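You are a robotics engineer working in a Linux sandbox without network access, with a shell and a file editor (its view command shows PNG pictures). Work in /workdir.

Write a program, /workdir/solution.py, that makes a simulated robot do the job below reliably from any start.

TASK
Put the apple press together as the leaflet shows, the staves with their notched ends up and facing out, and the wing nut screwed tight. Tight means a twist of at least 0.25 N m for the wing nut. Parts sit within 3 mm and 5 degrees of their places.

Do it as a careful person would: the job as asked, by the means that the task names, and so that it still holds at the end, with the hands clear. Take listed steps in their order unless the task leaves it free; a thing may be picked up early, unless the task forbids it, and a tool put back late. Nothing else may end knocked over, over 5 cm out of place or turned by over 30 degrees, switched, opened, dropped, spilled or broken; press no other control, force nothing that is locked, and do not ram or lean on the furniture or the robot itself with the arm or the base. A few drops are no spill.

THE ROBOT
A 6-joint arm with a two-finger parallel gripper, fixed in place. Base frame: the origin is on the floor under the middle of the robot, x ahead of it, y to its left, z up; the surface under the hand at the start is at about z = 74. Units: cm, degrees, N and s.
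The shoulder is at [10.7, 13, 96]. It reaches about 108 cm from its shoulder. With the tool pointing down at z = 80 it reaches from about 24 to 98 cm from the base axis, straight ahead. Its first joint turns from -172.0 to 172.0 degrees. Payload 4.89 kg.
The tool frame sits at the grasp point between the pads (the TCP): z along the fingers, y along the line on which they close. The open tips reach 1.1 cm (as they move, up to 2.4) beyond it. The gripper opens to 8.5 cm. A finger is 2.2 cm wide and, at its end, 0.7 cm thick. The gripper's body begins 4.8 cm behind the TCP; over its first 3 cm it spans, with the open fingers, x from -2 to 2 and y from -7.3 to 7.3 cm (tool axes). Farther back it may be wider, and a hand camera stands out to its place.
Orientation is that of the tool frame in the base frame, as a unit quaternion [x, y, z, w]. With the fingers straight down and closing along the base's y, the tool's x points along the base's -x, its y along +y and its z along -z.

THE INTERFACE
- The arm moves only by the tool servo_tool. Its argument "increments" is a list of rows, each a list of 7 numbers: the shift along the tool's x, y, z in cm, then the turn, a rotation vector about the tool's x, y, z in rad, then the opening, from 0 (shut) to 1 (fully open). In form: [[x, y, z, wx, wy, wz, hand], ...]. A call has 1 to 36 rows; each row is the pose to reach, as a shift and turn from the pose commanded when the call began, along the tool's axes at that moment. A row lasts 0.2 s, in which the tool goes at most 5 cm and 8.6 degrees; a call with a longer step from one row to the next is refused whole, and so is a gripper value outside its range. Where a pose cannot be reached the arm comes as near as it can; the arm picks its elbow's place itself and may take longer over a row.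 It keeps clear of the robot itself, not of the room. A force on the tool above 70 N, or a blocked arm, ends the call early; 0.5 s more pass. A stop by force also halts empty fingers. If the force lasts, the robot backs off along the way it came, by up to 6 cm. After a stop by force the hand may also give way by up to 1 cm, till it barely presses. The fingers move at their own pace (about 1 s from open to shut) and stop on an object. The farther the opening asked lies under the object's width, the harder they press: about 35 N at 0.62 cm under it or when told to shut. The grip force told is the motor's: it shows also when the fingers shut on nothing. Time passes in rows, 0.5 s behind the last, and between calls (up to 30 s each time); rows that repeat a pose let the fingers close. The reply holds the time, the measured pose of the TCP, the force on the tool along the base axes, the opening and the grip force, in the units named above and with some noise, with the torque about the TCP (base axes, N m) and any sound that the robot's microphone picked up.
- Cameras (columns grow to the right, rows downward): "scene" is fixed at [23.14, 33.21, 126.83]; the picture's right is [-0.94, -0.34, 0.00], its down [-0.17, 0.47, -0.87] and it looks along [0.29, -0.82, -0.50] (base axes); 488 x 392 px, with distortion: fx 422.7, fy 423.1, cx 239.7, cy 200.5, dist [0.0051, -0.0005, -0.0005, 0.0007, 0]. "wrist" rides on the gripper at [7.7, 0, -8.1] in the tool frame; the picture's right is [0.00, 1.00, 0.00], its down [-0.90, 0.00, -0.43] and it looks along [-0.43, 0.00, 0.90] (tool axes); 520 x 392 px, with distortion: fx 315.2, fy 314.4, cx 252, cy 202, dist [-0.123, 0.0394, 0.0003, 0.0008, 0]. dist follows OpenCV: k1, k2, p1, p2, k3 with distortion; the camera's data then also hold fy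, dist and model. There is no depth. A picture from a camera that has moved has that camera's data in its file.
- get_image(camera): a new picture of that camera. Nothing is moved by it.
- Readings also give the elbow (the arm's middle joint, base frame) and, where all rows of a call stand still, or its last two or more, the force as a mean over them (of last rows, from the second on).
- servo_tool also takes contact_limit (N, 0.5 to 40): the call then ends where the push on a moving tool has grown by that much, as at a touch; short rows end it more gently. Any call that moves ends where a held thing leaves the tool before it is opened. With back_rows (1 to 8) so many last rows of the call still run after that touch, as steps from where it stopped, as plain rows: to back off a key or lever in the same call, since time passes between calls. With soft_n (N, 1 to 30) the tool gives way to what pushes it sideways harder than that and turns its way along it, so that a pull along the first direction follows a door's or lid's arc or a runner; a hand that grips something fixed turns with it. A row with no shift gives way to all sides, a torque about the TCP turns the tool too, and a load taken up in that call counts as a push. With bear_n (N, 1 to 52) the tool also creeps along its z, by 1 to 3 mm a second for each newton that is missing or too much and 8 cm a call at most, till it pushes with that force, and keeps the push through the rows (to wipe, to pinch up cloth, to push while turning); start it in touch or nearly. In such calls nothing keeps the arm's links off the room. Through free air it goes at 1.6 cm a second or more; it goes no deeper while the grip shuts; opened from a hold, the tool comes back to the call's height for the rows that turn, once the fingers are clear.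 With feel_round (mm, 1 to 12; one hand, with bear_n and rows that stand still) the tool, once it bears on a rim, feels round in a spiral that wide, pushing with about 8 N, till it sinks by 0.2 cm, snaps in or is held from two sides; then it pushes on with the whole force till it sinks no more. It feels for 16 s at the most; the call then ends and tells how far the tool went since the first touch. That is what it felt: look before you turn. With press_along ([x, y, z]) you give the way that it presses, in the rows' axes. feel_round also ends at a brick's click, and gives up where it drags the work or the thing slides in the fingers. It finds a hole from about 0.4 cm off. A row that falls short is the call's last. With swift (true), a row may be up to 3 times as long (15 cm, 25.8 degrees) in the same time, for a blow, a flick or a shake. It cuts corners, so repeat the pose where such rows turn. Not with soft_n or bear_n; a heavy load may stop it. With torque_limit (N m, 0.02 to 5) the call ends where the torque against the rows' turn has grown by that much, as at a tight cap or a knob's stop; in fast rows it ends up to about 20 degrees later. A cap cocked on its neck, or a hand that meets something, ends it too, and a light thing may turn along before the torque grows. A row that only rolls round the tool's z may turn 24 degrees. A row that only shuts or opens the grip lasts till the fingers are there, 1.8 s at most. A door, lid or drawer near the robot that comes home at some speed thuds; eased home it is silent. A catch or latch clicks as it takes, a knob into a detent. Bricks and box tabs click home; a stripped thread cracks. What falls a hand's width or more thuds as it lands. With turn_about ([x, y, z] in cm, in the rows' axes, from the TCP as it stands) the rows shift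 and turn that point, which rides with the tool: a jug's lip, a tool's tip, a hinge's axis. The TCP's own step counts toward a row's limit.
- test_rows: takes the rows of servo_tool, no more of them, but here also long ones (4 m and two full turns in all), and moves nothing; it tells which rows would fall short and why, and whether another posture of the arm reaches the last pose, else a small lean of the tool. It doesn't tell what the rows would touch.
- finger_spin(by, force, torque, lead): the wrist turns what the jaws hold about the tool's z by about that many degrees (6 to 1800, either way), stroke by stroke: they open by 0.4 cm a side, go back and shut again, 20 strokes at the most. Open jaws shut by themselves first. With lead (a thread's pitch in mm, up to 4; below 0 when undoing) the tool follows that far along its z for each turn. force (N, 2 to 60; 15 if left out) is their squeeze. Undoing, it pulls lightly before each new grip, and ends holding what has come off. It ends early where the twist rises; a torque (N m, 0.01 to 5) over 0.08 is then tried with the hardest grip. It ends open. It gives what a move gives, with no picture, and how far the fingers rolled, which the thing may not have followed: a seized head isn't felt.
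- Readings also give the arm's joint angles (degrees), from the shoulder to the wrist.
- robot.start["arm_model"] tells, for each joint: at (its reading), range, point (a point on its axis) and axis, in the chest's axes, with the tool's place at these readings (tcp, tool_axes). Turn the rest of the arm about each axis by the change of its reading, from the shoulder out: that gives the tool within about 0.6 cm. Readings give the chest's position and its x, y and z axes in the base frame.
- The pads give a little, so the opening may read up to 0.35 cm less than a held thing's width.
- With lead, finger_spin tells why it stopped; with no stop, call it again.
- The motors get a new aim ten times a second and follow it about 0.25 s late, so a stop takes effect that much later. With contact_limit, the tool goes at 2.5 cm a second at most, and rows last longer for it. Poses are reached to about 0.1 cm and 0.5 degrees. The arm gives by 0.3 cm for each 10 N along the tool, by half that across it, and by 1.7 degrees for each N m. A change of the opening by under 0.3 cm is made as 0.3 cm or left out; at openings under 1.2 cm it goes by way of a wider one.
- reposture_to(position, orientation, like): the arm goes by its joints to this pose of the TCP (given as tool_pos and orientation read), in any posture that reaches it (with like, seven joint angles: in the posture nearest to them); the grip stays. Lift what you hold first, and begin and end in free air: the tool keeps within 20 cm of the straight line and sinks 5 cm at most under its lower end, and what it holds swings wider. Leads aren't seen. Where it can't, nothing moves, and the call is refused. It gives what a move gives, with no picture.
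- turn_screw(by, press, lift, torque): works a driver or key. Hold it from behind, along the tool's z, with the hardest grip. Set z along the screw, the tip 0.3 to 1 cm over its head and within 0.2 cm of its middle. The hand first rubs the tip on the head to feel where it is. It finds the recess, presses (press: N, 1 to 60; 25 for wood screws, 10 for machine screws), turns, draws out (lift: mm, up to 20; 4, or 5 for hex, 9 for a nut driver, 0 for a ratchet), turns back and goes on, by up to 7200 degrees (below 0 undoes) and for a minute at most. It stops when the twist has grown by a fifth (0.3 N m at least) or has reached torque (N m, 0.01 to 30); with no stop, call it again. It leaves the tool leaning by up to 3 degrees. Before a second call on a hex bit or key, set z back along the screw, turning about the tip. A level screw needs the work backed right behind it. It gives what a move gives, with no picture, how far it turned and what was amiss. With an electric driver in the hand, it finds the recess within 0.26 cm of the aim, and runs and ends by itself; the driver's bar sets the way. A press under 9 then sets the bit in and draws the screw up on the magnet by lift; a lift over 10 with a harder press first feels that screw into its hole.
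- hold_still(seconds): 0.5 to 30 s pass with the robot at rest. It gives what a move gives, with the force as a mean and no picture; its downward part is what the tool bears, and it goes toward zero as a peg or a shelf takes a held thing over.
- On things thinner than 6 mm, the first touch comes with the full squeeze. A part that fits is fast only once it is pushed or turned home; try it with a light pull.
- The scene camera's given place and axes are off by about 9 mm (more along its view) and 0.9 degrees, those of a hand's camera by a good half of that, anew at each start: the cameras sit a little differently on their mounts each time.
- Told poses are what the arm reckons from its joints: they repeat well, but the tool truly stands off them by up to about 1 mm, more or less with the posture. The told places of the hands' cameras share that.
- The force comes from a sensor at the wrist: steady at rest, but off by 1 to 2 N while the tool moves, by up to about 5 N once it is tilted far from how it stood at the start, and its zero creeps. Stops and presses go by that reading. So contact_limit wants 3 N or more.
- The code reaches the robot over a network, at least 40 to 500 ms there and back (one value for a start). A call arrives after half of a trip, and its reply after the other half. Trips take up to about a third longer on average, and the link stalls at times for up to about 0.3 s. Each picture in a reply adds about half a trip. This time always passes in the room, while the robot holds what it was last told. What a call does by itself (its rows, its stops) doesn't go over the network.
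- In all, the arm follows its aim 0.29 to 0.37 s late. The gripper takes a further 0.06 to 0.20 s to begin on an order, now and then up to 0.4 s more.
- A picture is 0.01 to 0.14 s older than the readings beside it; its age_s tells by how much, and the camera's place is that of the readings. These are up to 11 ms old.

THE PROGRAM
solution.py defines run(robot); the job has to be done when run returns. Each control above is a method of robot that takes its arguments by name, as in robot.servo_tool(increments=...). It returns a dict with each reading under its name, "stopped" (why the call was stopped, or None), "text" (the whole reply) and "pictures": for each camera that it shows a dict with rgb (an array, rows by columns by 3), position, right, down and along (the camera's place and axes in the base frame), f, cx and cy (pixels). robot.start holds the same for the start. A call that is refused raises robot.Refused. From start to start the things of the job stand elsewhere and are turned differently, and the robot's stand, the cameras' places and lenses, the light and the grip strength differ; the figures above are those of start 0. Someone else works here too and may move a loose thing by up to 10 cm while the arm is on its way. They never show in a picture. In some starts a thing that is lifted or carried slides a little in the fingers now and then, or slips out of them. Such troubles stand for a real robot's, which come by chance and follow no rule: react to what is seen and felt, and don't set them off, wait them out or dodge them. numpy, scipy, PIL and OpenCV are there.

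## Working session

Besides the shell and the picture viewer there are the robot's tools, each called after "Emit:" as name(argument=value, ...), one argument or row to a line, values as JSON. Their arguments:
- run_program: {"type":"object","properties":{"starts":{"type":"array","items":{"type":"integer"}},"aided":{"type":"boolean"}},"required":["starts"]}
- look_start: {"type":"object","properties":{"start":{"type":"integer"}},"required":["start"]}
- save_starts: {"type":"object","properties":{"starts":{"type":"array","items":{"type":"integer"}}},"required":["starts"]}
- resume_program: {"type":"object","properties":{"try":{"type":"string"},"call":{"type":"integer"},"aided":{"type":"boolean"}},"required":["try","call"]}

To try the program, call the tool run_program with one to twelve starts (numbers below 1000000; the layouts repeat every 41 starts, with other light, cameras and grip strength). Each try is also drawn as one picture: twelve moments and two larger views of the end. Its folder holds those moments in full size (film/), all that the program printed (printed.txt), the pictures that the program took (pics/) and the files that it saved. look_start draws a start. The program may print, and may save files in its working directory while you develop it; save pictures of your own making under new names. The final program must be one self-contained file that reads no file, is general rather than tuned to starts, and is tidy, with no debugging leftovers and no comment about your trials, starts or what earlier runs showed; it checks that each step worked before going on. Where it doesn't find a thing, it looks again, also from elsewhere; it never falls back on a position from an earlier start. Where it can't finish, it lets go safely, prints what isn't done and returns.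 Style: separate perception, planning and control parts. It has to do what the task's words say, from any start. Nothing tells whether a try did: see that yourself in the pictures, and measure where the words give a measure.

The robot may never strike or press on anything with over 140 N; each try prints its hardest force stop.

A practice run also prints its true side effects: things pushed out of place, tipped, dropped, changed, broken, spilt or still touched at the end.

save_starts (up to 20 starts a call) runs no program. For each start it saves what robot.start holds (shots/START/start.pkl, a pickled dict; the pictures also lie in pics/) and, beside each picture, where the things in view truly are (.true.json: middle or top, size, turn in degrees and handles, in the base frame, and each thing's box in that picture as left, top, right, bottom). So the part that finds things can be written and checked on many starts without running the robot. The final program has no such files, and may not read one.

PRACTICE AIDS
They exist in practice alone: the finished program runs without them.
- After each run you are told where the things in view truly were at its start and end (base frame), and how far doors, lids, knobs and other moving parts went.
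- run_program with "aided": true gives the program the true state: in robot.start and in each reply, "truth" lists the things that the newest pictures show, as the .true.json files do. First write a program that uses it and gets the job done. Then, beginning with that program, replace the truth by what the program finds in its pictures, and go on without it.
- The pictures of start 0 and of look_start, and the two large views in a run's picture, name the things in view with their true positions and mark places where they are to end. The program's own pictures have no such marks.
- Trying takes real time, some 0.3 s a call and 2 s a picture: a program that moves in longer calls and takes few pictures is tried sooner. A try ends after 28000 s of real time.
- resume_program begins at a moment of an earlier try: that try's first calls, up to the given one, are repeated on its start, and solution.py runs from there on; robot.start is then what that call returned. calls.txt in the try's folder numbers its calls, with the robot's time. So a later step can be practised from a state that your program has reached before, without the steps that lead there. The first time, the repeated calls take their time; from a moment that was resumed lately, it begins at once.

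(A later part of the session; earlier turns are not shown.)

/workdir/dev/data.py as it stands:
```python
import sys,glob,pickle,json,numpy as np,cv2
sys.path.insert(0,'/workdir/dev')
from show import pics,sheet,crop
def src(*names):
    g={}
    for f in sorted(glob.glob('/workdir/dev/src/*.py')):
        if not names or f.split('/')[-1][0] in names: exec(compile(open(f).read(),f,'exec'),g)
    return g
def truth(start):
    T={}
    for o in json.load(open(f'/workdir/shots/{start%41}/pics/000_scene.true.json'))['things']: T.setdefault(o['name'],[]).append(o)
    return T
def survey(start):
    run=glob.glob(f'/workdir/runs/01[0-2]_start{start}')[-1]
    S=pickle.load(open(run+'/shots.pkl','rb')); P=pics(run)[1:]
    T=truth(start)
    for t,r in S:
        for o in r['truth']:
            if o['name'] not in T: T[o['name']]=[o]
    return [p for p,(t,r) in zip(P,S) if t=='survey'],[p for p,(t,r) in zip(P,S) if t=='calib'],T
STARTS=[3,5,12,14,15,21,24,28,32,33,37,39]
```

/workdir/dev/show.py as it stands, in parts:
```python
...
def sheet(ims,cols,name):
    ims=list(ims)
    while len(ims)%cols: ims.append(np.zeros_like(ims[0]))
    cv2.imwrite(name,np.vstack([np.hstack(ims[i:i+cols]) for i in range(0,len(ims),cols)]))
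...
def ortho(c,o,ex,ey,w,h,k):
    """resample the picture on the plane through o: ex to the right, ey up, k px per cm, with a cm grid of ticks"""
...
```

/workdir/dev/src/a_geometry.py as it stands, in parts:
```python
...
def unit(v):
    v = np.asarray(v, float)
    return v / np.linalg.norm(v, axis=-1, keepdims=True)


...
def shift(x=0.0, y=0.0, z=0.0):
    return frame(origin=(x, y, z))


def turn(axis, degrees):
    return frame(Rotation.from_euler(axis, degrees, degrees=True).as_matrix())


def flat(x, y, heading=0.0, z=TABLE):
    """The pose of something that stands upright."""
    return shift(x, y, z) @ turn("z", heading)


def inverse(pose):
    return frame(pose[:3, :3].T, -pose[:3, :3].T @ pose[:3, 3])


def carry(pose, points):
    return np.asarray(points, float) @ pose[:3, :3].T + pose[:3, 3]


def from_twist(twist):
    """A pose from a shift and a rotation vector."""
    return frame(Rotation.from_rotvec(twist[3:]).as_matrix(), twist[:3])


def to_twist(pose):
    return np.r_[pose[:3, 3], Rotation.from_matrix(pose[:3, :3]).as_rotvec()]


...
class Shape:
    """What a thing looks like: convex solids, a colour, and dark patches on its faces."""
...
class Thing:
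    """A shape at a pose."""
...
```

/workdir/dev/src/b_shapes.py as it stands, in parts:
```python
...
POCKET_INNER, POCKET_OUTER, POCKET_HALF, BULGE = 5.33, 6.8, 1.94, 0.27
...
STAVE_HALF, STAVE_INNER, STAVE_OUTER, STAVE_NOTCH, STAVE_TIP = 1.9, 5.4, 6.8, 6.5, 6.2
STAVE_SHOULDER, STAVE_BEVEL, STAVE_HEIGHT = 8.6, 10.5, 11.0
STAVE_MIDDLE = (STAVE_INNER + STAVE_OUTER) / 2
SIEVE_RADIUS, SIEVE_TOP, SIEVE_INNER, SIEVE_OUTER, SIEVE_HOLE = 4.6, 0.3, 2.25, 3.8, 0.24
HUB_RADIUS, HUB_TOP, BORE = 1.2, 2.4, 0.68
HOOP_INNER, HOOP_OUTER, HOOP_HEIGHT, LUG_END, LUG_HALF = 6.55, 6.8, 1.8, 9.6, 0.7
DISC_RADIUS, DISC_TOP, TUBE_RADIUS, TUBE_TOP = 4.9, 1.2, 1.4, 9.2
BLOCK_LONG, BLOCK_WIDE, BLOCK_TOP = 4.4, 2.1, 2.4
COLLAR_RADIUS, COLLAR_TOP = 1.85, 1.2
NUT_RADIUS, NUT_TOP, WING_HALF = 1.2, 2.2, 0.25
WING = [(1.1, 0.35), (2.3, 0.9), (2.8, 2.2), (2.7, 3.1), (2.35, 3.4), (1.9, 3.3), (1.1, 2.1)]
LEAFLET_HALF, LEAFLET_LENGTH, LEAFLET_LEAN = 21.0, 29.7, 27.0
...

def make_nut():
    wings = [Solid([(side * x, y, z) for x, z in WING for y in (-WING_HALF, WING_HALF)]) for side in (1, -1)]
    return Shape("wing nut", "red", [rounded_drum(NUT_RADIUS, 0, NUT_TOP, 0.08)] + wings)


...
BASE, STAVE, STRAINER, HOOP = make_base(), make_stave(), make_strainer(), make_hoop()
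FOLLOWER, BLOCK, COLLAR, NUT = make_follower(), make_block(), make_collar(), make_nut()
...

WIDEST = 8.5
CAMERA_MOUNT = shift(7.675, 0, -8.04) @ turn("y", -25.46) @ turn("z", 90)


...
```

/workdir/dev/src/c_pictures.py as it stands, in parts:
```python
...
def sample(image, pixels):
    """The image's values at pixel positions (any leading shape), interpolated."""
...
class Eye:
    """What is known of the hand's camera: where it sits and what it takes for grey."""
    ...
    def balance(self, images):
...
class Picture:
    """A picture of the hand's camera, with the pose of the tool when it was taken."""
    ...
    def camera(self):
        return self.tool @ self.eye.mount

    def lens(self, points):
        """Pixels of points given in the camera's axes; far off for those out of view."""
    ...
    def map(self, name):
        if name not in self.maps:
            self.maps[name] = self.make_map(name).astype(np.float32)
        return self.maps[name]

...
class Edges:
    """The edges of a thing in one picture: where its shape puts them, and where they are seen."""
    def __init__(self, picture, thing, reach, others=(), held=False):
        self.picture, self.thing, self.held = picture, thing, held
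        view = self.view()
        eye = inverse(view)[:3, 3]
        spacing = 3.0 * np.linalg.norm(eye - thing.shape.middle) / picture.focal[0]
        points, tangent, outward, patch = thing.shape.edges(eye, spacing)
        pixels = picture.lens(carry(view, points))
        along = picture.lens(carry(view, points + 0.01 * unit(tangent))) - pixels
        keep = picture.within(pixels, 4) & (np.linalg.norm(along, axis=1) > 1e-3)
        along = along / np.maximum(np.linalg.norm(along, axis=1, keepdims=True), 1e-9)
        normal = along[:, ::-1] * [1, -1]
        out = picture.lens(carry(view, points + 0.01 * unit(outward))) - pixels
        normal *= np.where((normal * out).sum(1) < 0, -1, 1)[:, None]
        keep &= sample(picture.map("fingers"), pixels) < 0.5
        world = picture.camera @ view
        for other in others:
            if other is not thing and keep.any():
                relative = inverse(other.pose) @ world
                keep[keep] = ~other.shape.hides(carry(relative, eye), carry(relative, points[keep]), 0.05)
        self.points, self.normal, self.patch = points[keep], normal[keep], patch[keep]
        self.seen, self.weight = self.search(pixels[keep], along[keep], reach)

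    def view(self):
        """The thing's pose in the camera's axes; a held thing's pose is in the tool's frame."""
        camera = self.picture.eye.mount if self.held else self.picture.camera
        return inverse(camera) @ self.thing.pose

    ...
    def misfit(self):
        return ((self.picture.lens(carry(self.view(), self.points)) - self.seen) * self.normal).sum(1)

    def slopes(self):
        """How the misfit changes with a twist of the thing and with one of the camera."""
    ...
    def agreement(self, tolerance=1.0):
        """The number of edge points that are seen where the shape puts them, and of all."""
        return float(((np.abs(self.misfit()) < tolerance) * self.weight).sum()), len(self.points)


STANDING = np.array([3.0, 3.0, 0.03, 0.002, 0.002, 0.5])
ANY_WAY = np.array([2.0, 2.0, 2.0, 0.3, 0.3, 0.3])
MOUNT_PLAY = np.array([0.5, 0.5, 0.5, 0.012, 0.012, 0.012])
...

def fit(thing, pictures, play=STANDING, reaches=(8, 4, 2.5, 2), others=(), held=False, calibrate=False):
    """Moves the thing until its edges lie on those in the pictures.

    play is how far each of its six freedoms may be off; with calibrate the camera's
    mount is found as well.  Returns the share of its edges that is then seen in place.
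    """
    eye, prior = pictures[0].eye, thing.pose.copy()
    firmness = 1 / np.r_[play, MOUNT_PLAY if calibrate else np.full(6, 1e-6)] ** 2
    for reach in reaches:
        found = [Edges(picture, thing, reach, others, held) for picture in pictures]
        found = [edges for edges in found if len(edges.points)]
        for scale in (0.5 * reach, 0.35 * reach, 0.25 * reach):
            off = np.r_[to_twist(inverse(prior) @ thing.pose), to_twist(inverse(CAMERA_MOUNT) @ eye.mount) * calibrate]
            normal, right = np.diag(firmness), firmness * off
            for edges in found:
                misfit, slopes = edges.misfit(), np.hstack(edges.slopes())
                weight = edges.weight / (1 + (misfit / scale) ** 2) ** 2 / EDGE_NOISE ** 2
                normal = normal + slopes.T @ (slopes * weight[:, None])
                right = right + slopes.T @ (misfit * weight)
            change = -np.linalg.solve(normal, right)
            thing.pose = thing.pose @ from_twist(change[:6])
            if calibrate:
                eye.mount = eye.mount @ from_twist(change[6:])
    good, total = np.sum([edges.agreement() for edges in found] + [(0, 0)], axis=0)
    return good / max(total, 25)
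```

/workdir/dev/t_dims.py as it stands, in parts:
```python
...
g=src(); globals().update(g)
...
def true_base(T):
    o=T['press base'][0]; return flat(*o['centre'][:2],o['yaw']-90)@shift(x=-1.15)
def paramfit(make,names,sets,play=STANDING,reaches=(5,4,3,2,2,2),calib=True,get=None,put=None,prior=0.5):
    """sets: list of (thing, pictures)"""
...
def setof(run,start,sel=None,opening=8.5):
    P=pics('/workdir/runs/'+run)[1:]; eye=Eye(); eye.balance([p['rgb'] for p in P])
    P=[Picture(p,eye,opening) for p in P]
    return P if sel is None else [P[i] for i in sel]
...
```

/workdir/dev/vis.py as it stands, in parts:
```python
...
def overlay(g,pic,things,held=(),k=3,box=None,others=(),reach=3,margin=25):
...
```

View /workdir/v/a.png

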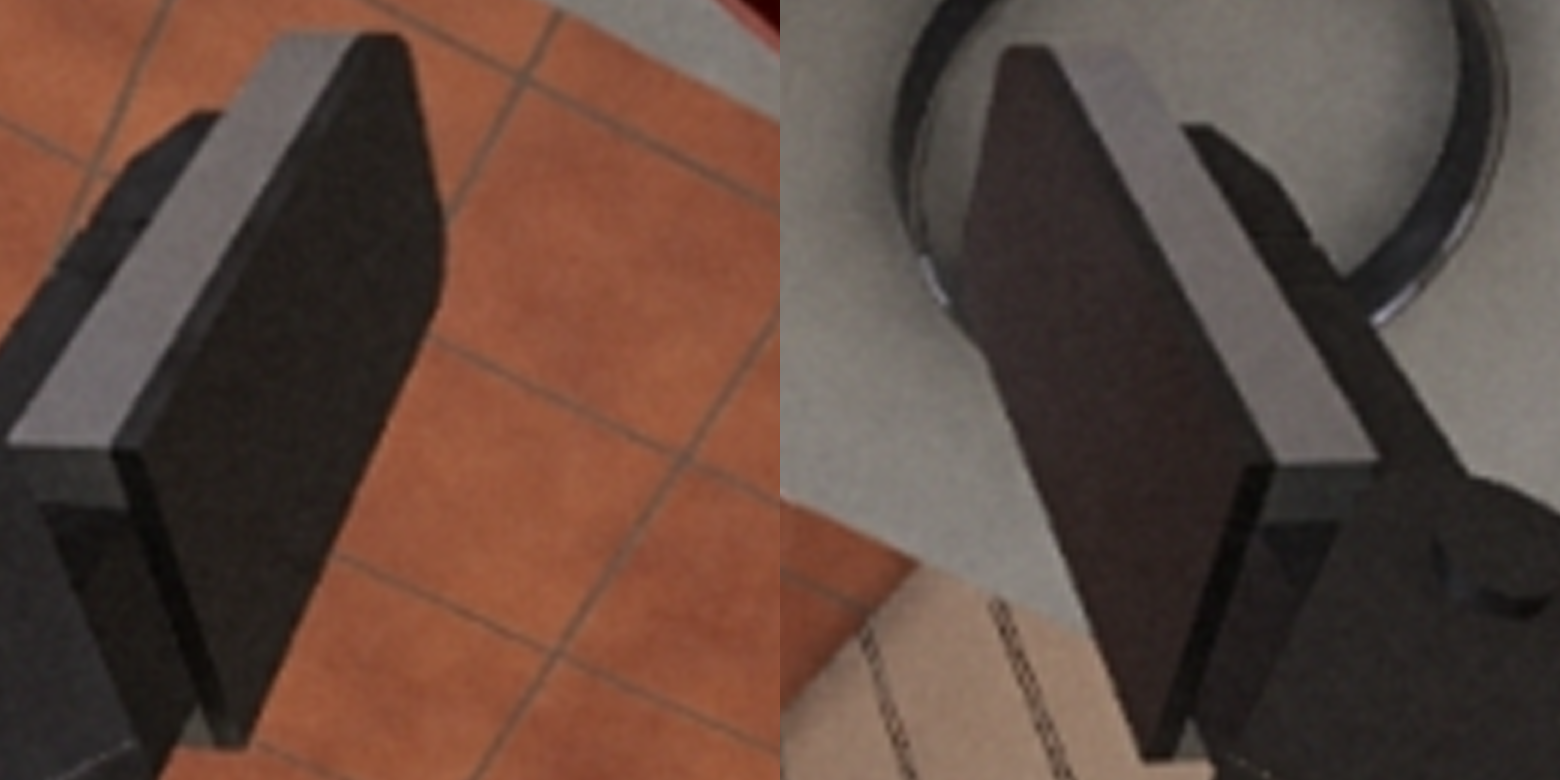

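```bash
cd /workdir/dev; python3 - <<'EOF'
s=open('src/b_shapes.py').read()
s+='''

def make_pad_marks():
    """Sharp edges on the two open pads: the tip, the far side, and two of the bright flank."""
    edges = []
    for side in (1, -1):
        inner, flank = side * PAD_GAP, side * (PAD_GAP + PAD_RUBBER)
        near, far = PAD_TIP - 3.5, PAD_TIP - 0.7
        edges += [((-0.6, inner, PAD_TIP), (0.6, inner, PAD_TIP), (0, 0, -1), (0, -side, 0)),
                  ((-PAD_HALF, inner, near), (-PAD_HALF, inner, far), (1, 0, 0), (0, -side, 0)),
                  ((PAD_HALF, flank, near), (PAD_HALF, flank, far), (0, -side, 0), (1, 0, 0)),
                  ((PAD_HALF, flank + side * 0.1, PAD_BACK), (PAD_HALF, flank + side * 0.55, PAD_BACK),
                   (0, 0, -1), (1, 0, 0))]
    return Shape("pads", "iron", [box((-1, 1), (-1, 1), (-30, -29))], [np.array(edges, float).swapaxes(0, 1)], outlined=[])


PAD_GAP, PAD_HALF, PAD_TIP, PAD_RUBBER, PAD_BACK = 4.25, 1.1, 1.1, 0.1, -2.65
PAD_MARKS = make_pad_marks()
'''
open('src/b_shapes.py','w').write(s)
s=open('src/c_pictures.py').read()
s=s.replace('''        keep &= sample(picture.map("fingers"), pixels) < 0.5
''','''        if thing.shape.name != "pads":
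            keep &= sample(picture.map("fingers"), pixels) < 0.5
''')
open('src/c_pictures.py','w').write(s)
EOF
cat > t3.py <<'EOF'
from t_dims import *
names='PAD_GAP PAD_HALF PAD_TIP PAD_RUBBER PAD_BACK'.split()
sets=[]
for s in STARTS:
    P,C,T=survey(s); eye=Eye(); eye.balance([p['rgb'] for p in P]); CC=[Picture(c,eye,8.5) for c in C]; PP=[Picture(c,eye,8.5) for c in P]
    b=Thing(BASE,true_base(T)); pl=np.array([3,3,3e-3,1e-3,1e-3,.5]); fit(b,CC,pl,reaches=(12,8,5,3,2,2),calibrate=True); fit(b,CC+PP,pl,reaches=(3,2,2),calibrate=True)
    sets.append((b,CC+PP,eye))
n=len(names)
for reach in (10,8,6,4,3,2,2):
    shape=make_pad_marks(); alts=[]
    for k in names: g[k]+=0.001; alts.append(make_pad_marks()); g[k]-=0.001
    N=np.zeros((n+12*len(sets),)*2); r=np.zeros(len(N)); N[:n,:n]=np.eye(n); good=tot=0; rs=[]
    for i,(b,P,eye) in enumerate(sets):
        idx=np.r_[np.arange(n),n+12*i+np.arange(12)]
        f=1/np.r_[3,3,1e-3,1e-3,1e-3,1,MOUNT_PLAY]**2
        N[idx[n:],idx[n:]]+=f; r[idx[n:]]+=f*np.r_[np.zeros(6),to_twist(inverse(CAMERA_MOUNT)@eye.mount)]
        for k,p in enumerate(P):
            e=Edges(p,b,2); todo=[]
            if len(e.points): todo.append((e,np.c_[np.zeros((len(e.points),n)),np.hstack(e.slopes())],2))
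            if k<3:
                e=Edges(p,Thing(shape,np.eye(4)),reach,held=True); v=e.view(); at=p.lens(carry(v,e.points)); J=[]
                for a in alts:
                    q,tan,_,_=a.edges(inverse(v)[:3,3],0.02); d,j=cKDTree(q).query(e.points); tt=unit(tan[j]); qq=q[j]+tt*((e.points-q[j])*tt).sum(1)[:,None]
                    J.append(((p.lens(carry(v,qq))-at)*e.normal).sum(1)/0.001)
                todo.append((e,np.c_[np.array(J).T,np.zeros((len(at),6)),e.slopes()[1]],reach)); a,c=e.agreement(); good+=a; tot+=c
                if k==0: rs.append(round(a/c,2))
            for e,J,rc in todo:
                m=e.misfit(); w=e.weight/(1+(m/(0.4*rc))**2)**2
                N[np.ix_(idx,idx)]+=J.T@(J*w[:,None]); r[idx]+=J.T@(m*w)
    c=-np.linalg.solve(N,r)
    for k,d in zip(names,c): g[k]+=d
    for i,(b,P,eye) in enumerate(sets):
        b.pose=b.pose@from_twist(c[n+12*i:n+12*i+6]); eye.mount=eye.mount@from_twist(c[n+12*i+6:n+12*i+12])
    print(round(good/tot,3),tot//36,np.array([g[k] for k in names]),rs)
M=[]
for s,(b,P,eye) in zip(STARTS,sets):
    m=to_twist(inverse(CAMERA_MOUNT)@eye.mount); M.append(np.r_[m[:3],np.degrees(m[3:]),b.pose[:2,3]-true_base(truth(s))[:2,3] if 'press base' in truth(s) else [0,0],np.sum([Edges(p,b,2).agreement() for p in P[:3]],0)]); print(s,M[-1])
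print(np.mean(M,0))
sheet([overlay(g,sets[i][1][0],[],[Thing(make_pad_marks(),np.eye(4))],box=(60,240,400,150),k=4) for i in (0,1)],1,'/workdir/v/a.png')
EOF
python3 t3.py
```

```text
0.369 65 [ 4.216  1.074  1.037  0.159 -2.659] [0.75, 0.04, 0.44, 0.19, 0.4, 0.54, 0.06, 0.81, 0.5, 0.29, 0.47, 0.0]
0.943 65 [ 4.22   1.08   1.041  0.153 -2.667] [1.0, 1.0, 0.93, 1.0, 0.93, 1.0, 0.68, 1.0, 0.97, 1.0, 1.0, 0.94]
0.973 65 [ 4.223  1.084  1.045  0.148 -2.669] [1.0, 1.0, 0.97, 1.0, 0.95, 1.0, 1.0, 1.0, 0.97, 1.0, 1.0, 0.95]
0.977 65 [ 4.225  1.086  1.048  0.145 -2.671] [1.0, 1.0, 1.0, 1.0, 0.95, 1.0, 1.0, 1.0, 0.97, 1.0, 1.0, 0.95]
0.978 65 [ 4.227  1.088  1.051  0.142 -2.672] [1.0, 1.0, 1.0, 1.0, 0.95, 1.0, 1.0, 1.0, 0.97, 1.0, 1.0, 0.95]
0.976 65 [ 4.228  1.091  1.054  0.14  -2.672] [1.0, 1.0, 0.99, 1.0, 0.95, 1.0, 1.0, 1.0, 0.97, 1.0, 1.0, 0.95]
0.97 65 [ 4.228  1.091  1.055  0.139 -2.672] [1.0, 1.0, 0.94, 1.0, 0.93, 0.98, 1.0, 1.0, 0.97, 1.0, 1.0, 0.95]
3 [   0.141    0.376   -0.522   -0.06     0.537   -0.521    0.04    -0.062 1880.707 2012.   ]
5 [  -0.569   -0.034   -1.175    0.61    -0.137    0.358    0.061    0.178 1753.327 1969.   ]
12 [   0.315    0.152    0.011   -0.138    0.019   -0.23    -0.043   -0.038 1914.234 2084.   ]
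14 [  -0.038    0.227    0.712    0.861   -0.095    0.309   -0.109    0.087 1984.595 2155.   ]
15 [  -0.038    0.426   -1.32     0.514   -0.104    0.015   -0.097   -0.06  1805.878 1963.   ]
21 [  -0.102   -0.313    1.111   -0.475   -0.291    0.009    0.105   -0.07  1815.554 2133.   ]
24 [   0.092   -0.283    0.047    0.241    0.138   -0.471   -0.163    0.017 1848.323 2099.   ]
28 [  -0.295   -0.076   -0.427    0.322   -0.226    0.303    0.016   -0.018 1813.681 2021.   ]
32 [   0.654   -0.037    0.463    0.103    0.325    0.096    0.032   -0.067 1891.513 2121.   ]
33 [   0.391    0.044    0.875   -0.351    0.54     0.268   -0.003   -0.003 1896.136 2164.   ]
37 [  -0.236    0.094   -0.058    0.791   -0.175   -0.096    0.025    0.027 1856.244 2078.   ]
39 [  -0.13    -0.311   -0.568   -0.275    0.26    -0.354    0.096    0.004 1828.881 2009.   ]
[   0.016    0.022   -0.071    0.179    0.066   -0.026   -0.003   -0.    1857.423 2067.333]
```

```bash
cd /workdir/dev; python3 - <<'EOF'
s=open('src/b_shapes.py').read()
s=s.replace("PAD_GAP, PAD_HALF, PAD_TIP, PAD_RUBBER, PAD_BACK = 4.25, 1.1, 1.1, 0.1, -2.65\n","")
s=s.replace("WIDEST = 8.5\n","WIDEST = 8.5\nPAD_GAP, PAD_HALF, PAD_TIP, PAD_RUBBER, PAD_BACK = 4.228, 1.09, 1.055, 0.14, -2.67\n")
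open('src/b_shapes.py','w').write(s)
s=open('src/c_pictures.py').read()
s=s.replace('''        found = [edges for edges in found if len(edges.points)]
''','''        found = [edges for edges in found if len(edges.points)]
        marks = [Edges(picture, Thing(PAD_MARKS, np.eye(4)), reach, held=True) for picture in pictures[:3 * calibrate]]
''').replace('''            for edges in found:
                misfit, slopes = edges.misfit(), np.hstack(edges.slopes())
''','''            for edges in found + marks:
                misfit, slopes = edges.misfit(), np.hstack(edges.slopes())
                slopes[:, :6] *= edges.thing is thing
''').replace('STANDING = np.array([3.0, 3.0, 0.03, 0.002, 0.002, 0.5])','STANDING = np.array([3.0, 3.0, 0.003, 0.0005, 0.0005, 0.5])')
open('src/c_pictures.py','w').write(s)
EOF
cat > t4.py <<'EOF'
from t_dims import *
P=setof('005_start7',7); T=truth(7); b=Thing(BASE,true_base(T)); print(fit(b,P,reaches=(12,8,5,3,2,2),calibrate=True))
mount=P[0].eye.mount; m=to_twist(inverse(CAMERA_MOUNT)@mount); print(m[:3],np.degrees(m[3:]))
Q=setof('006_start7',7); Q[0].eye.mount=mount
def tp(name,dy=0):
    o=T[name][0]; return flat(*o['centre'][:2],o['yaw']+dy)
def do(name,shape,make,names,pose,PP,play=STANDING):
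    t=Thing(shape,pose); print(name,fit(t,PP,play))
    paramfit(make,names.split(),[(t,PP)],play=play,calib=False,reaches=(4,3,2,2))
    print('   off',to_twist(inverse(pose)@t.pose)); return t
import sys
ims=[]
if __name__=='__main__':
    t=do('hoop',HOOP,'make_hoop','HOOP_INNER HOOP_OUTER HOOP_HEIGHT LUG_END LUG_HALF',tp('iron hoop'),Q[3:6]); ims+=[overlay(g,Q[i],[t],k=4) for i in (3,5)]
    t=do('fol',FOLLOWER,'make_follower','DISC_RADIUS DISC_TOP TUBE_RADIUS TUBE_TOP BORE',tp('beech follower'),[Q[6],Q[5]]); ims+=[overlay(g,Q[6],[t],k=4)]
    t=do('block',BLOCK,'make_block','BLOCK_LONG BLOCK_WIDE BLOCK_TOP',tp('pressing block'),Q[7:11]); ims+=[overlay(g,Q[8],[t],k=4)]
    t=do('str',STRAINER,'make_strainer','SIEVE_TOP SIEVE_INNER SIEVE_OUTER SIEVE_HOLE HUB_TOP BORE',tp('steel strainer'),Q[0:3]); ims+=[overlay(g,Q[i],[t],k=4) for i in (0,2)]
    sheet(ims,3,'/workdir/v/a.png')
EOF
python3 t4.py
```

```text
0.9253010281162579
[ 0.055  0.12  -0.167] [-0.09   0.22   0.322]
hoop 0.6099416639144998
0.601 [6.526 6.807 1.699 9.543 0.661]
0.692 [6.522 6.811 1.688 9.536 0.654]
0.697 [6.522 6.812 1.689 9.532 0.652]
0.697 [6.522 6.812 1.689 9.53  0.652]
HOOP_INNER=6.522±0.006, HOOP_OUTER=6.812±0.005, HOOP_HEIGHT=1.689±0.012, LUG_END=9.530±0.013, LUG_HALF=0.652±0.008
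   off [ 0.027  0.01  -0.001  0.     0.     0.004]
fol 0.8912983540076393
0.862 [4.946 1.031 1.459 9.084 0.661]
0.941 [4.958 1.006 1.472 9.064 0.659]
0.969 [4.962 0.998 1.475 9.059 0.659]
0.955 [4.964 0.996 1.477 9.058 0.658]
DISC_RADIUS=4.964±0.023, DISC_TOP=0.996±0.050, TUBE_RADIUS=1.477±0.014, TUBE_TOP=9.058±0.028, BORE=0.658±0.023
   off [-0.031  0.04  -0.    -0.     0.    -0.069]
block 0.6212652762163252
0.621 [4.363 2.08  2.337]
0.991 [4.36  2.077 2.324]
0.994 [4.358 2.075 2.323]
0.989 [4.358 2.073 2.321]
BLOCK_LONG=4.358±0.006, BLOCK_WIDE=2.073±0.004, BLOCK_TOP=2.321±0.011
   off [ 0.034  0.02   0.001 -0.    -0.    -0.004]
str 0.7942576686873762
0.793 [0.343 2.197 3.787 0.266 2.251 0.65 ]
0.99 [0.361 2.19  3.783 0.264 2.236 0.662]
0.994 [0.367 2.188 3.782 0.263 2.235 0.664]
0.994 [0.37  2.188 3.781 0.263 2.235 0.665]
SIEVE_TOP=0.370±0.010, SIEVE_INNER=2.188±0.007, SIEVE_OUTER=3.781±0.005, SIEVE_HOLE=0.263±0.003, HUB_TOP=2.235±0.017, BORE=0.665±0.008
   off [ 0.024  0.015  0.    -0.     0.    -0.006]
```

View /workdir/v/a.png

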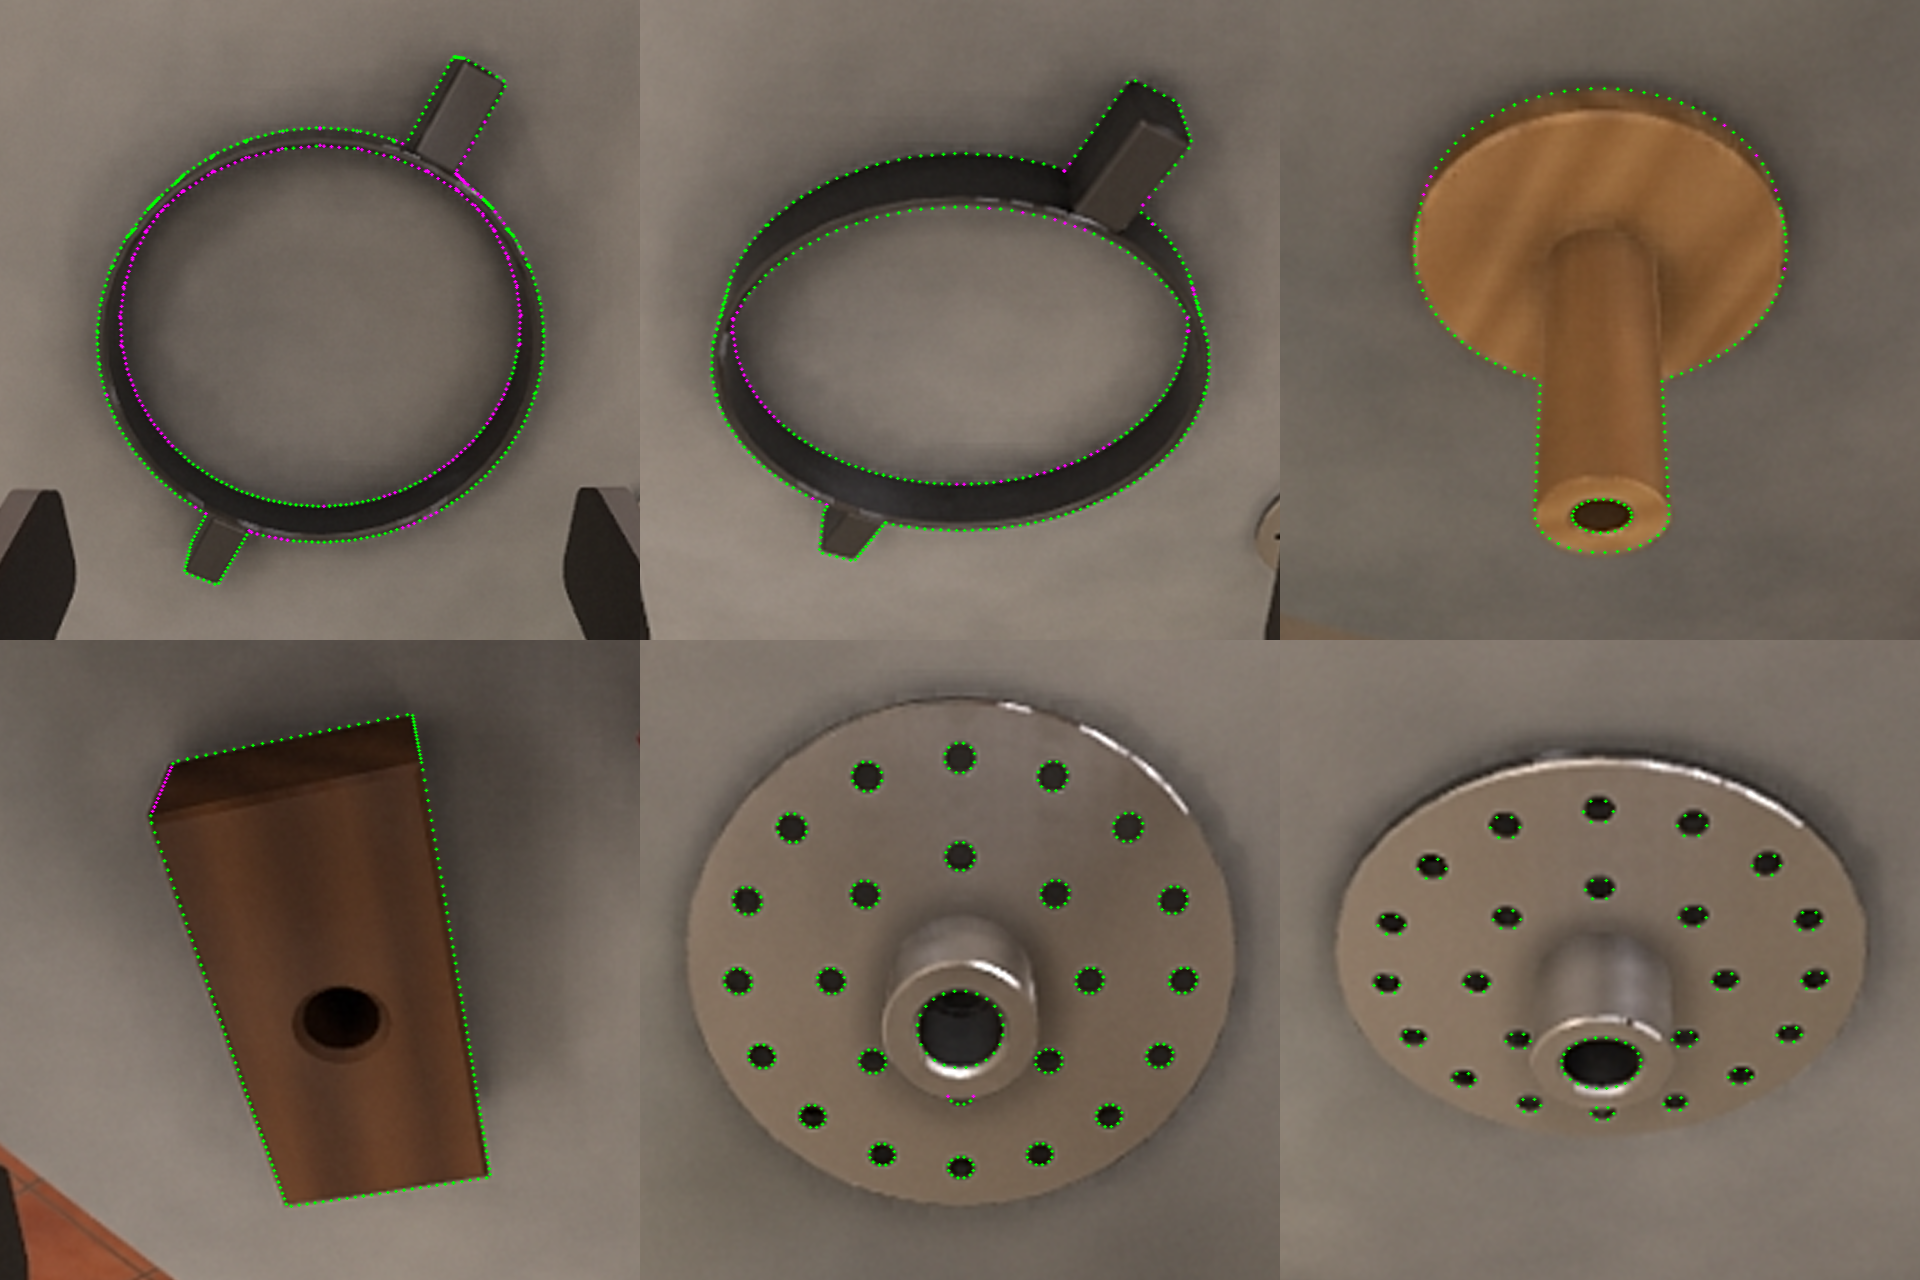

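```bash
cd /workdir/dev; python3 - <<'EOF'
s=open('src/b_shapes.py').read()
s=s.replace("4.6, 0.3, 2.25, 3.8, 0.24","4.6, 0.38, 2.19, 3.78, 0.263")
s=s.replace("HUB_RADIUS, HUB_TOP, BORE = 1.2, 2.4, 0.68","HUB_RADIUS, HUB_TOP, BORE = 1.2, 2.3, 0.665")
s=s.replace("6.55, 6.8, 1.8, 9.6, 0.7","6.52, 6.81, 1.72, 9.55, 0.66")
s=s.replace("4.9, 1.2, 1.4, 9.2","4.93, 1.05, 1.47, 9.1")
s=s.replace("4.4, 2.1, 2.4","4.37, 2.08, 2.34")
open('src/b_shapes.py','w').write(s)
EOF
cat > t5.py <<'EOF'
from t4 import *
from show import ortho
o=T['wing nut'][0]
best=[]
for a in (0,180):
    pose=flat(*o['centre'][:2],o['yaw']+a,75.2)@turn('x',90)@shift(z=-1.7); t=Thing(NUT,pose); best.append((fit(t,Q[11:15]),a,t))
q,a,t=max(best,key=lambda b:b[0]); print(q,a)
W=np.array(WING)
def get(n): return W[int(n[1:]),'xz'.index(n[0])] if n[0] in 'xz' else g[n]
def put(n,v):
    if n[0] in 'xz': W[int(n[1:]),'xz'.index(n[0])]=v; g['WING']=W.tolist()
    else: g[n]=v
ims=[]
p=Q[14]; c=dict(rgb=p.raw,position=p.camera[:3,3],right=p.camera[:3,0],down=p.camera[:3,1],along=p.camera[:3,2],f=p.focal[0],fy=p.focal[1],cx=p.centre[0],cy=p.centre[1],dist=p.distortion)
ims.append(ortho(c,carry(t.pose,[0,0,2]),t.pose[:3,0],t.pose[:3,2],8,8,80))
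paramfit('make_nut','NUT_RADIUS NUT_TOP WING_HALF x1 z0 z1 x2 z2 x3 z3 x4 z4 x5 z5 z6'.split(),[(t,Q[11:15])],calib=False,get=get,put=put,prior=0.15,reaches=(4,3,3,2,2))
ims+=[overlay(g,Q[i],[t],k=4) for i in (11,12,13,14)]
sheet(ims,3,'/workdir/v/a.png')
EOF
python3 t5.py | tail -8
```

```text
[ 0.055  0.12  -0.167] [-0.09   0.22   0.322]
0.5377952147926829 0
0.513 [1.169 2.092 0.311 2.237 0.381 0.893 2.783 2.132 2.676 3.109 2.347 3.407 1.783 3.362 2.111]
0.805 [1.17  2.048 0.328 2.208 0.391 0.884 2.779 2.1   2.668 3.122 2.331 3.413 1.756 3.354 2.113]
0.866 [1.173 2.036 0.332 2.198 0.393 0.88  2.777 2.085 2.663 3.133 2.32  3.415 1.74  3.347 2.115]
0.876 [1.176 2.036 0.332 2.195 0.393 0.881 2.778 2.09  2.658 3.143 2.315 3.417 1.735 3.347 2.112]
0.883 [1.177 2.036 0.331 2.194 0.392 0.88  2.78  2.094 2.654 3.151 2.312 3.418 1.732 3.346 2.113]
NUT_RADIUS=1.177±0.009, NUT_TOP=2.036±0.011, WING_HALF=0.331±0.015, x1=2.194±0.023, z0=0.392±0.020, z1=0.880±0.026, x2=2.780±0.014, z2=2.094±0.043, x3=2.654±0.022, z3=3.151±0.042, x4=2.312±0.039, z4=3.418±0.019, x5=1.732±0.023, z5=3.346±0.021, z6=2.113±0.040
```

View /workdir/v/a.png

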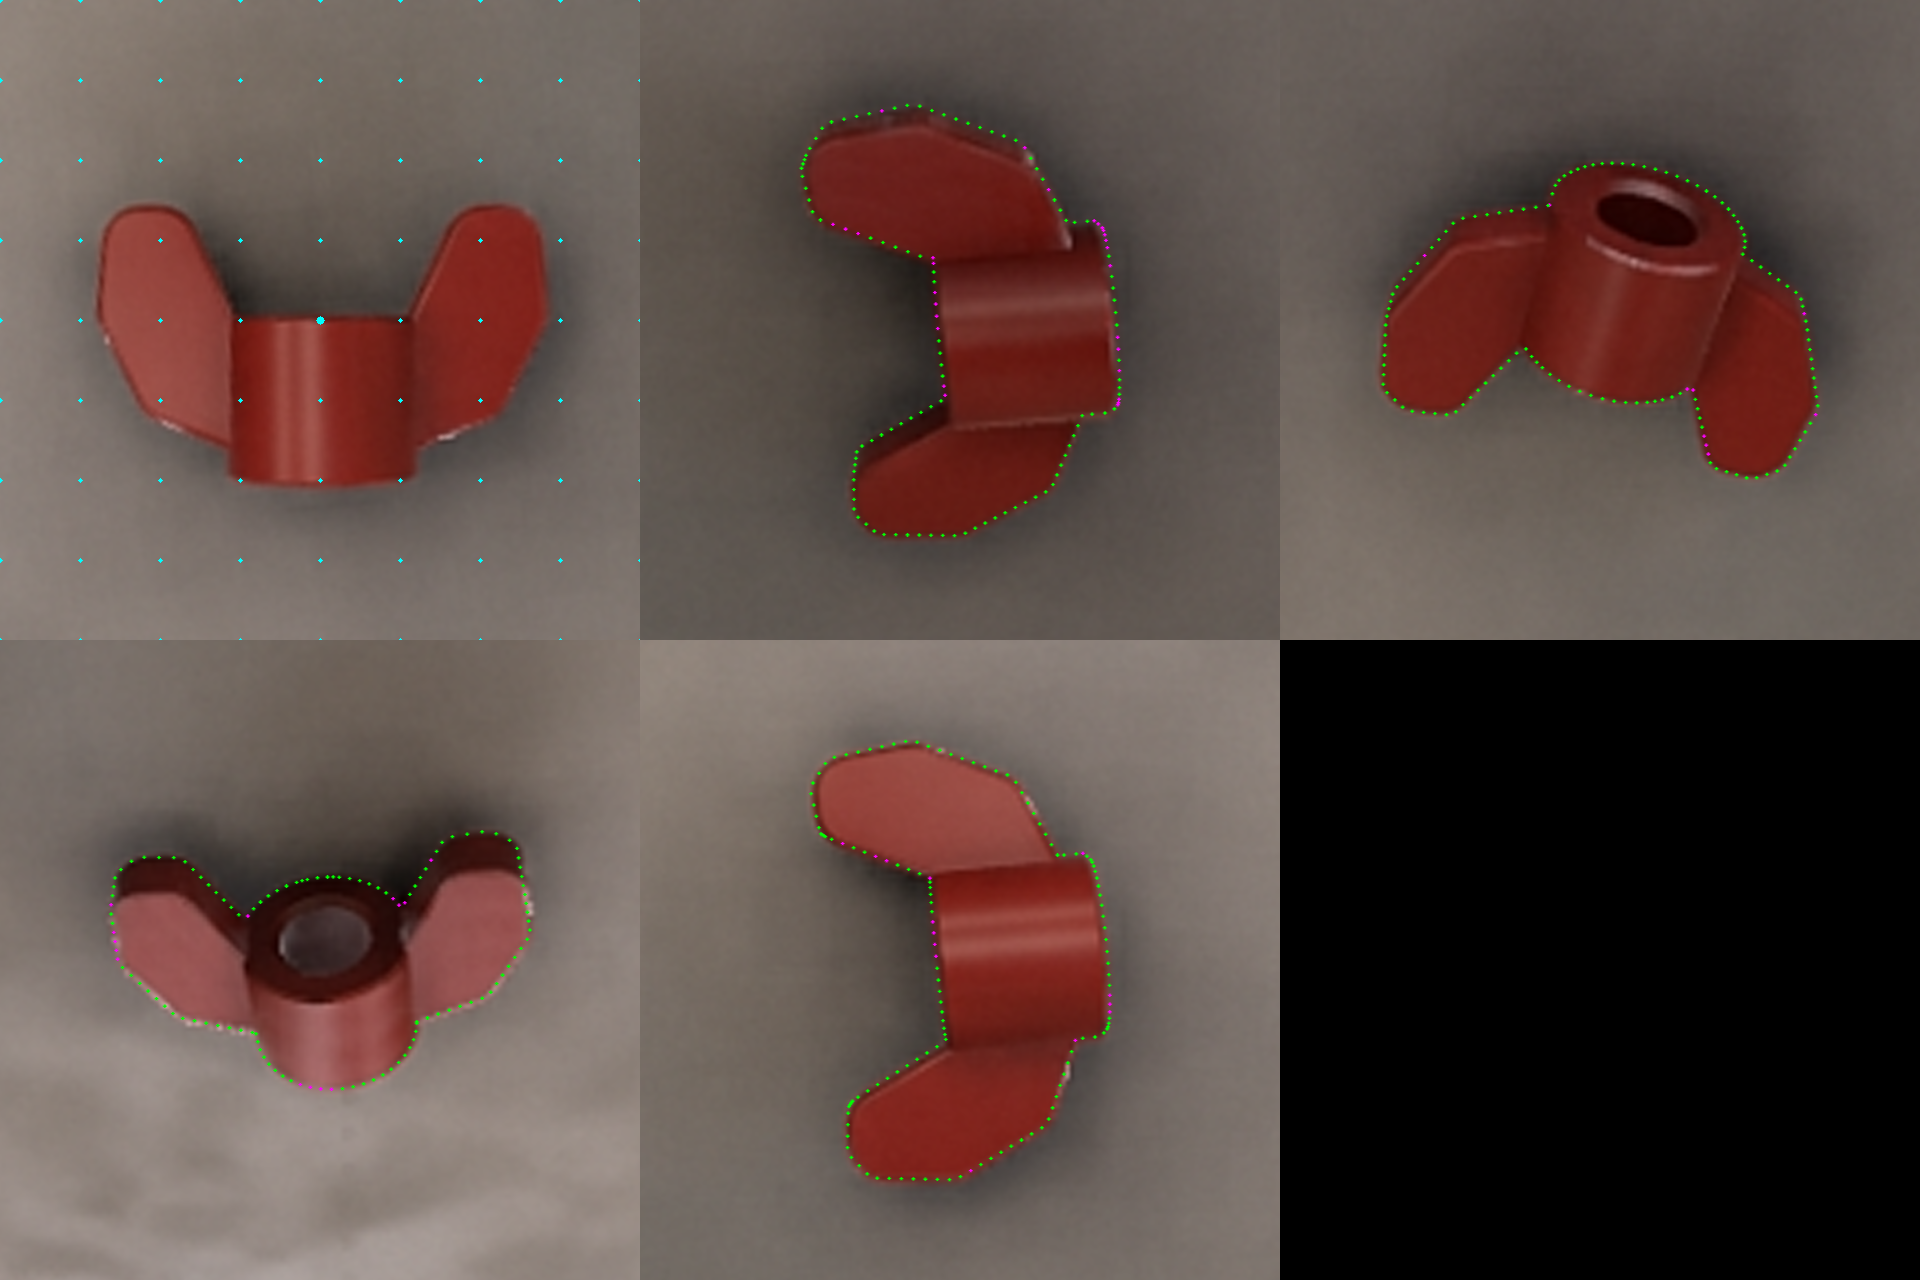

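```bash
cd /workdir/dev; python3 - <<'EOF'
s=open('src/b_shapes.py').read()
s=s.replace("NUT_RADIUS, NUT_TOP, WING_HALF = 1.2, 2.2, 0.25","NUT_RADIUS, NUT_TOP, WING_HALF = 1.18, 2.0, 0.33")
s=s.replace("WING = [(1.1, 0.35), (2.3, 0.9), (2.8, 2.2), (2.7, 3.1), (2.35, 3.4), (1.9, 3.3), (1.1, 2.1)]","WING = [(1.1, 0.36), (2.19, 0.85), (2.78, 2.06), (2.65, 3.12), (2.31, 3.38), (1.73, 3.31), (1.1, 2.05)]")
open('src/b_shapes.py','w').write(s)
s=open('src/c_pictures.py').read()
s=s.replace('''    firmness = 1 / np.r_[play, MOUNT_PLAY if calibrate else np.full(6, 1e-6)] ** 2
''','''    axes = np.kron(np.eye(4), prior[:3, :3])
    axes[6:, 6:] = np.eye(6)
    axes[:3, 3:6] = prior[:3, :3] @ np.cross(thing.shape.middle if pivot is None else pivot, np.eye(3))
    firmness = axes.T @ np.diag(1 / np.r_[play, MOUNT_PLAY if calibrate else np.full(6, 1e-6)] ** 2) @ axes
''').replace("normal, right = np.diag(firmness), firmness * off","normal, right = firmness, firmness @ off").replace("held=False, calibrate=False):","held=False, pivot=None, calibrate=False):")
s=s.replace("play is how far each of its six freedoms may be off; with calibrate the camera's\n    mount is found as well.","play is how far it may be off along and about the axes that its pose is given in (turning\n    about pivot); with calibrate the camera's mount is found as well.")
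open('src/c_pictures.py','w').write(s)
import numpy as np
m=np.array([1.,2,3]); w=np.array([.1,.5,-.2]); print(np.cross(m,np.eye(3))@w, np.cross(w,m))
EOF
cat > t6.py <<'EOF'
from t_dims import *
Q=setof('007_start0',0); T=truth(0)
o=[o for o in T['oak stave'] if abs(o['centre'][0]-63.9)<.2][0]
pose=flat(*o['centre'][:2],o['yaw']-90); t=Thing(STAVE,pose); print(fit(t,Q[:7],reaches=(12,8,5,3,2),calibrate=True))
paramfit('make_stave','STAVE_HALF STAVE_INNER STAVE_NOTCH STAVE_TIP STAVE_SHOULDER STAVE_BEVEL STAVE_HEIGHT BULGE'.split(),[(t,Q[:7])],calib=False,reaches=(4,3,3,2,2))
print(to_twist(inverse(pose)@t.pose), to_twist(inverse(CAMERA_MOUNT)@Q[0].eye.mount))
ims=[overlay(g,Q[i],[t],k=4) for i in range(6)]
o=T['brass collar'][0]; c=Thing(COLLAR,flat(*o['centre'][:2])); print(fit(c,Q[7:9]))
paramfit('make_collar','COLLAR_RADIUS COLLAR_TOP'.split(),[(c,Q[7:9])],calib=False,reaches=(4,3,2))
ims+=[overlay(g,Q[i],[c],k=4) for i in (7,8)]
sheet([cv2.resize(i,(480,480),interpolation=cv2.INTER_AREA) for i in ims],4,'/workdir/v/a.png')
EOF
python3 t6.py
```

```text
[ 1.9 -0.5 -0.3] [ 1.9 -0.5 -0.3]
0.8693719420163394
0.843 [ 1.906  5.42   6.479  6.186  8.618 10.453 10.987  0.272]
0.888 [ 1.907  5.419  6.466  6.17   8.612 10.464 10.986  0.276]
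0.898 [ 1.908  5.42   6.458  6.161  8.611 10.482 10.986  0.276]
0.905 [ 1.909  5.417  6.455  6.154  8.605 10.494 10.987  0.278]
0.906 [ 1.909  5.416  6.456  6.156  8.604 10.475 10.986  0.277]
STAVE_HALF=1.909±0.004, STAVE_INNER=5.416±0.007, STAVE_NOTCH=6.456±0.013, STAVE_TIP=6.156±0.020, STAVE_SHOULDER=8.604±0.031, STAVE_BEVEL=10.475±0.045, STAVE_HEIGHT=10.986±0.011, BULGE=0.277±0.010
[ 0.052  0.053 -0.     0.     0.    -0.006] [ 0.086  0.034  0.201 -0.002 -0.008 -0.01 ]
0.521007308629395
0.543 [1.825 1.349]
0.586 [1.821 1.378]
0.678 [1.823 1.35 ]
COLLAR_RADIUS=1.823±0.017, COLLAR_TOP=1.350±0.116
```

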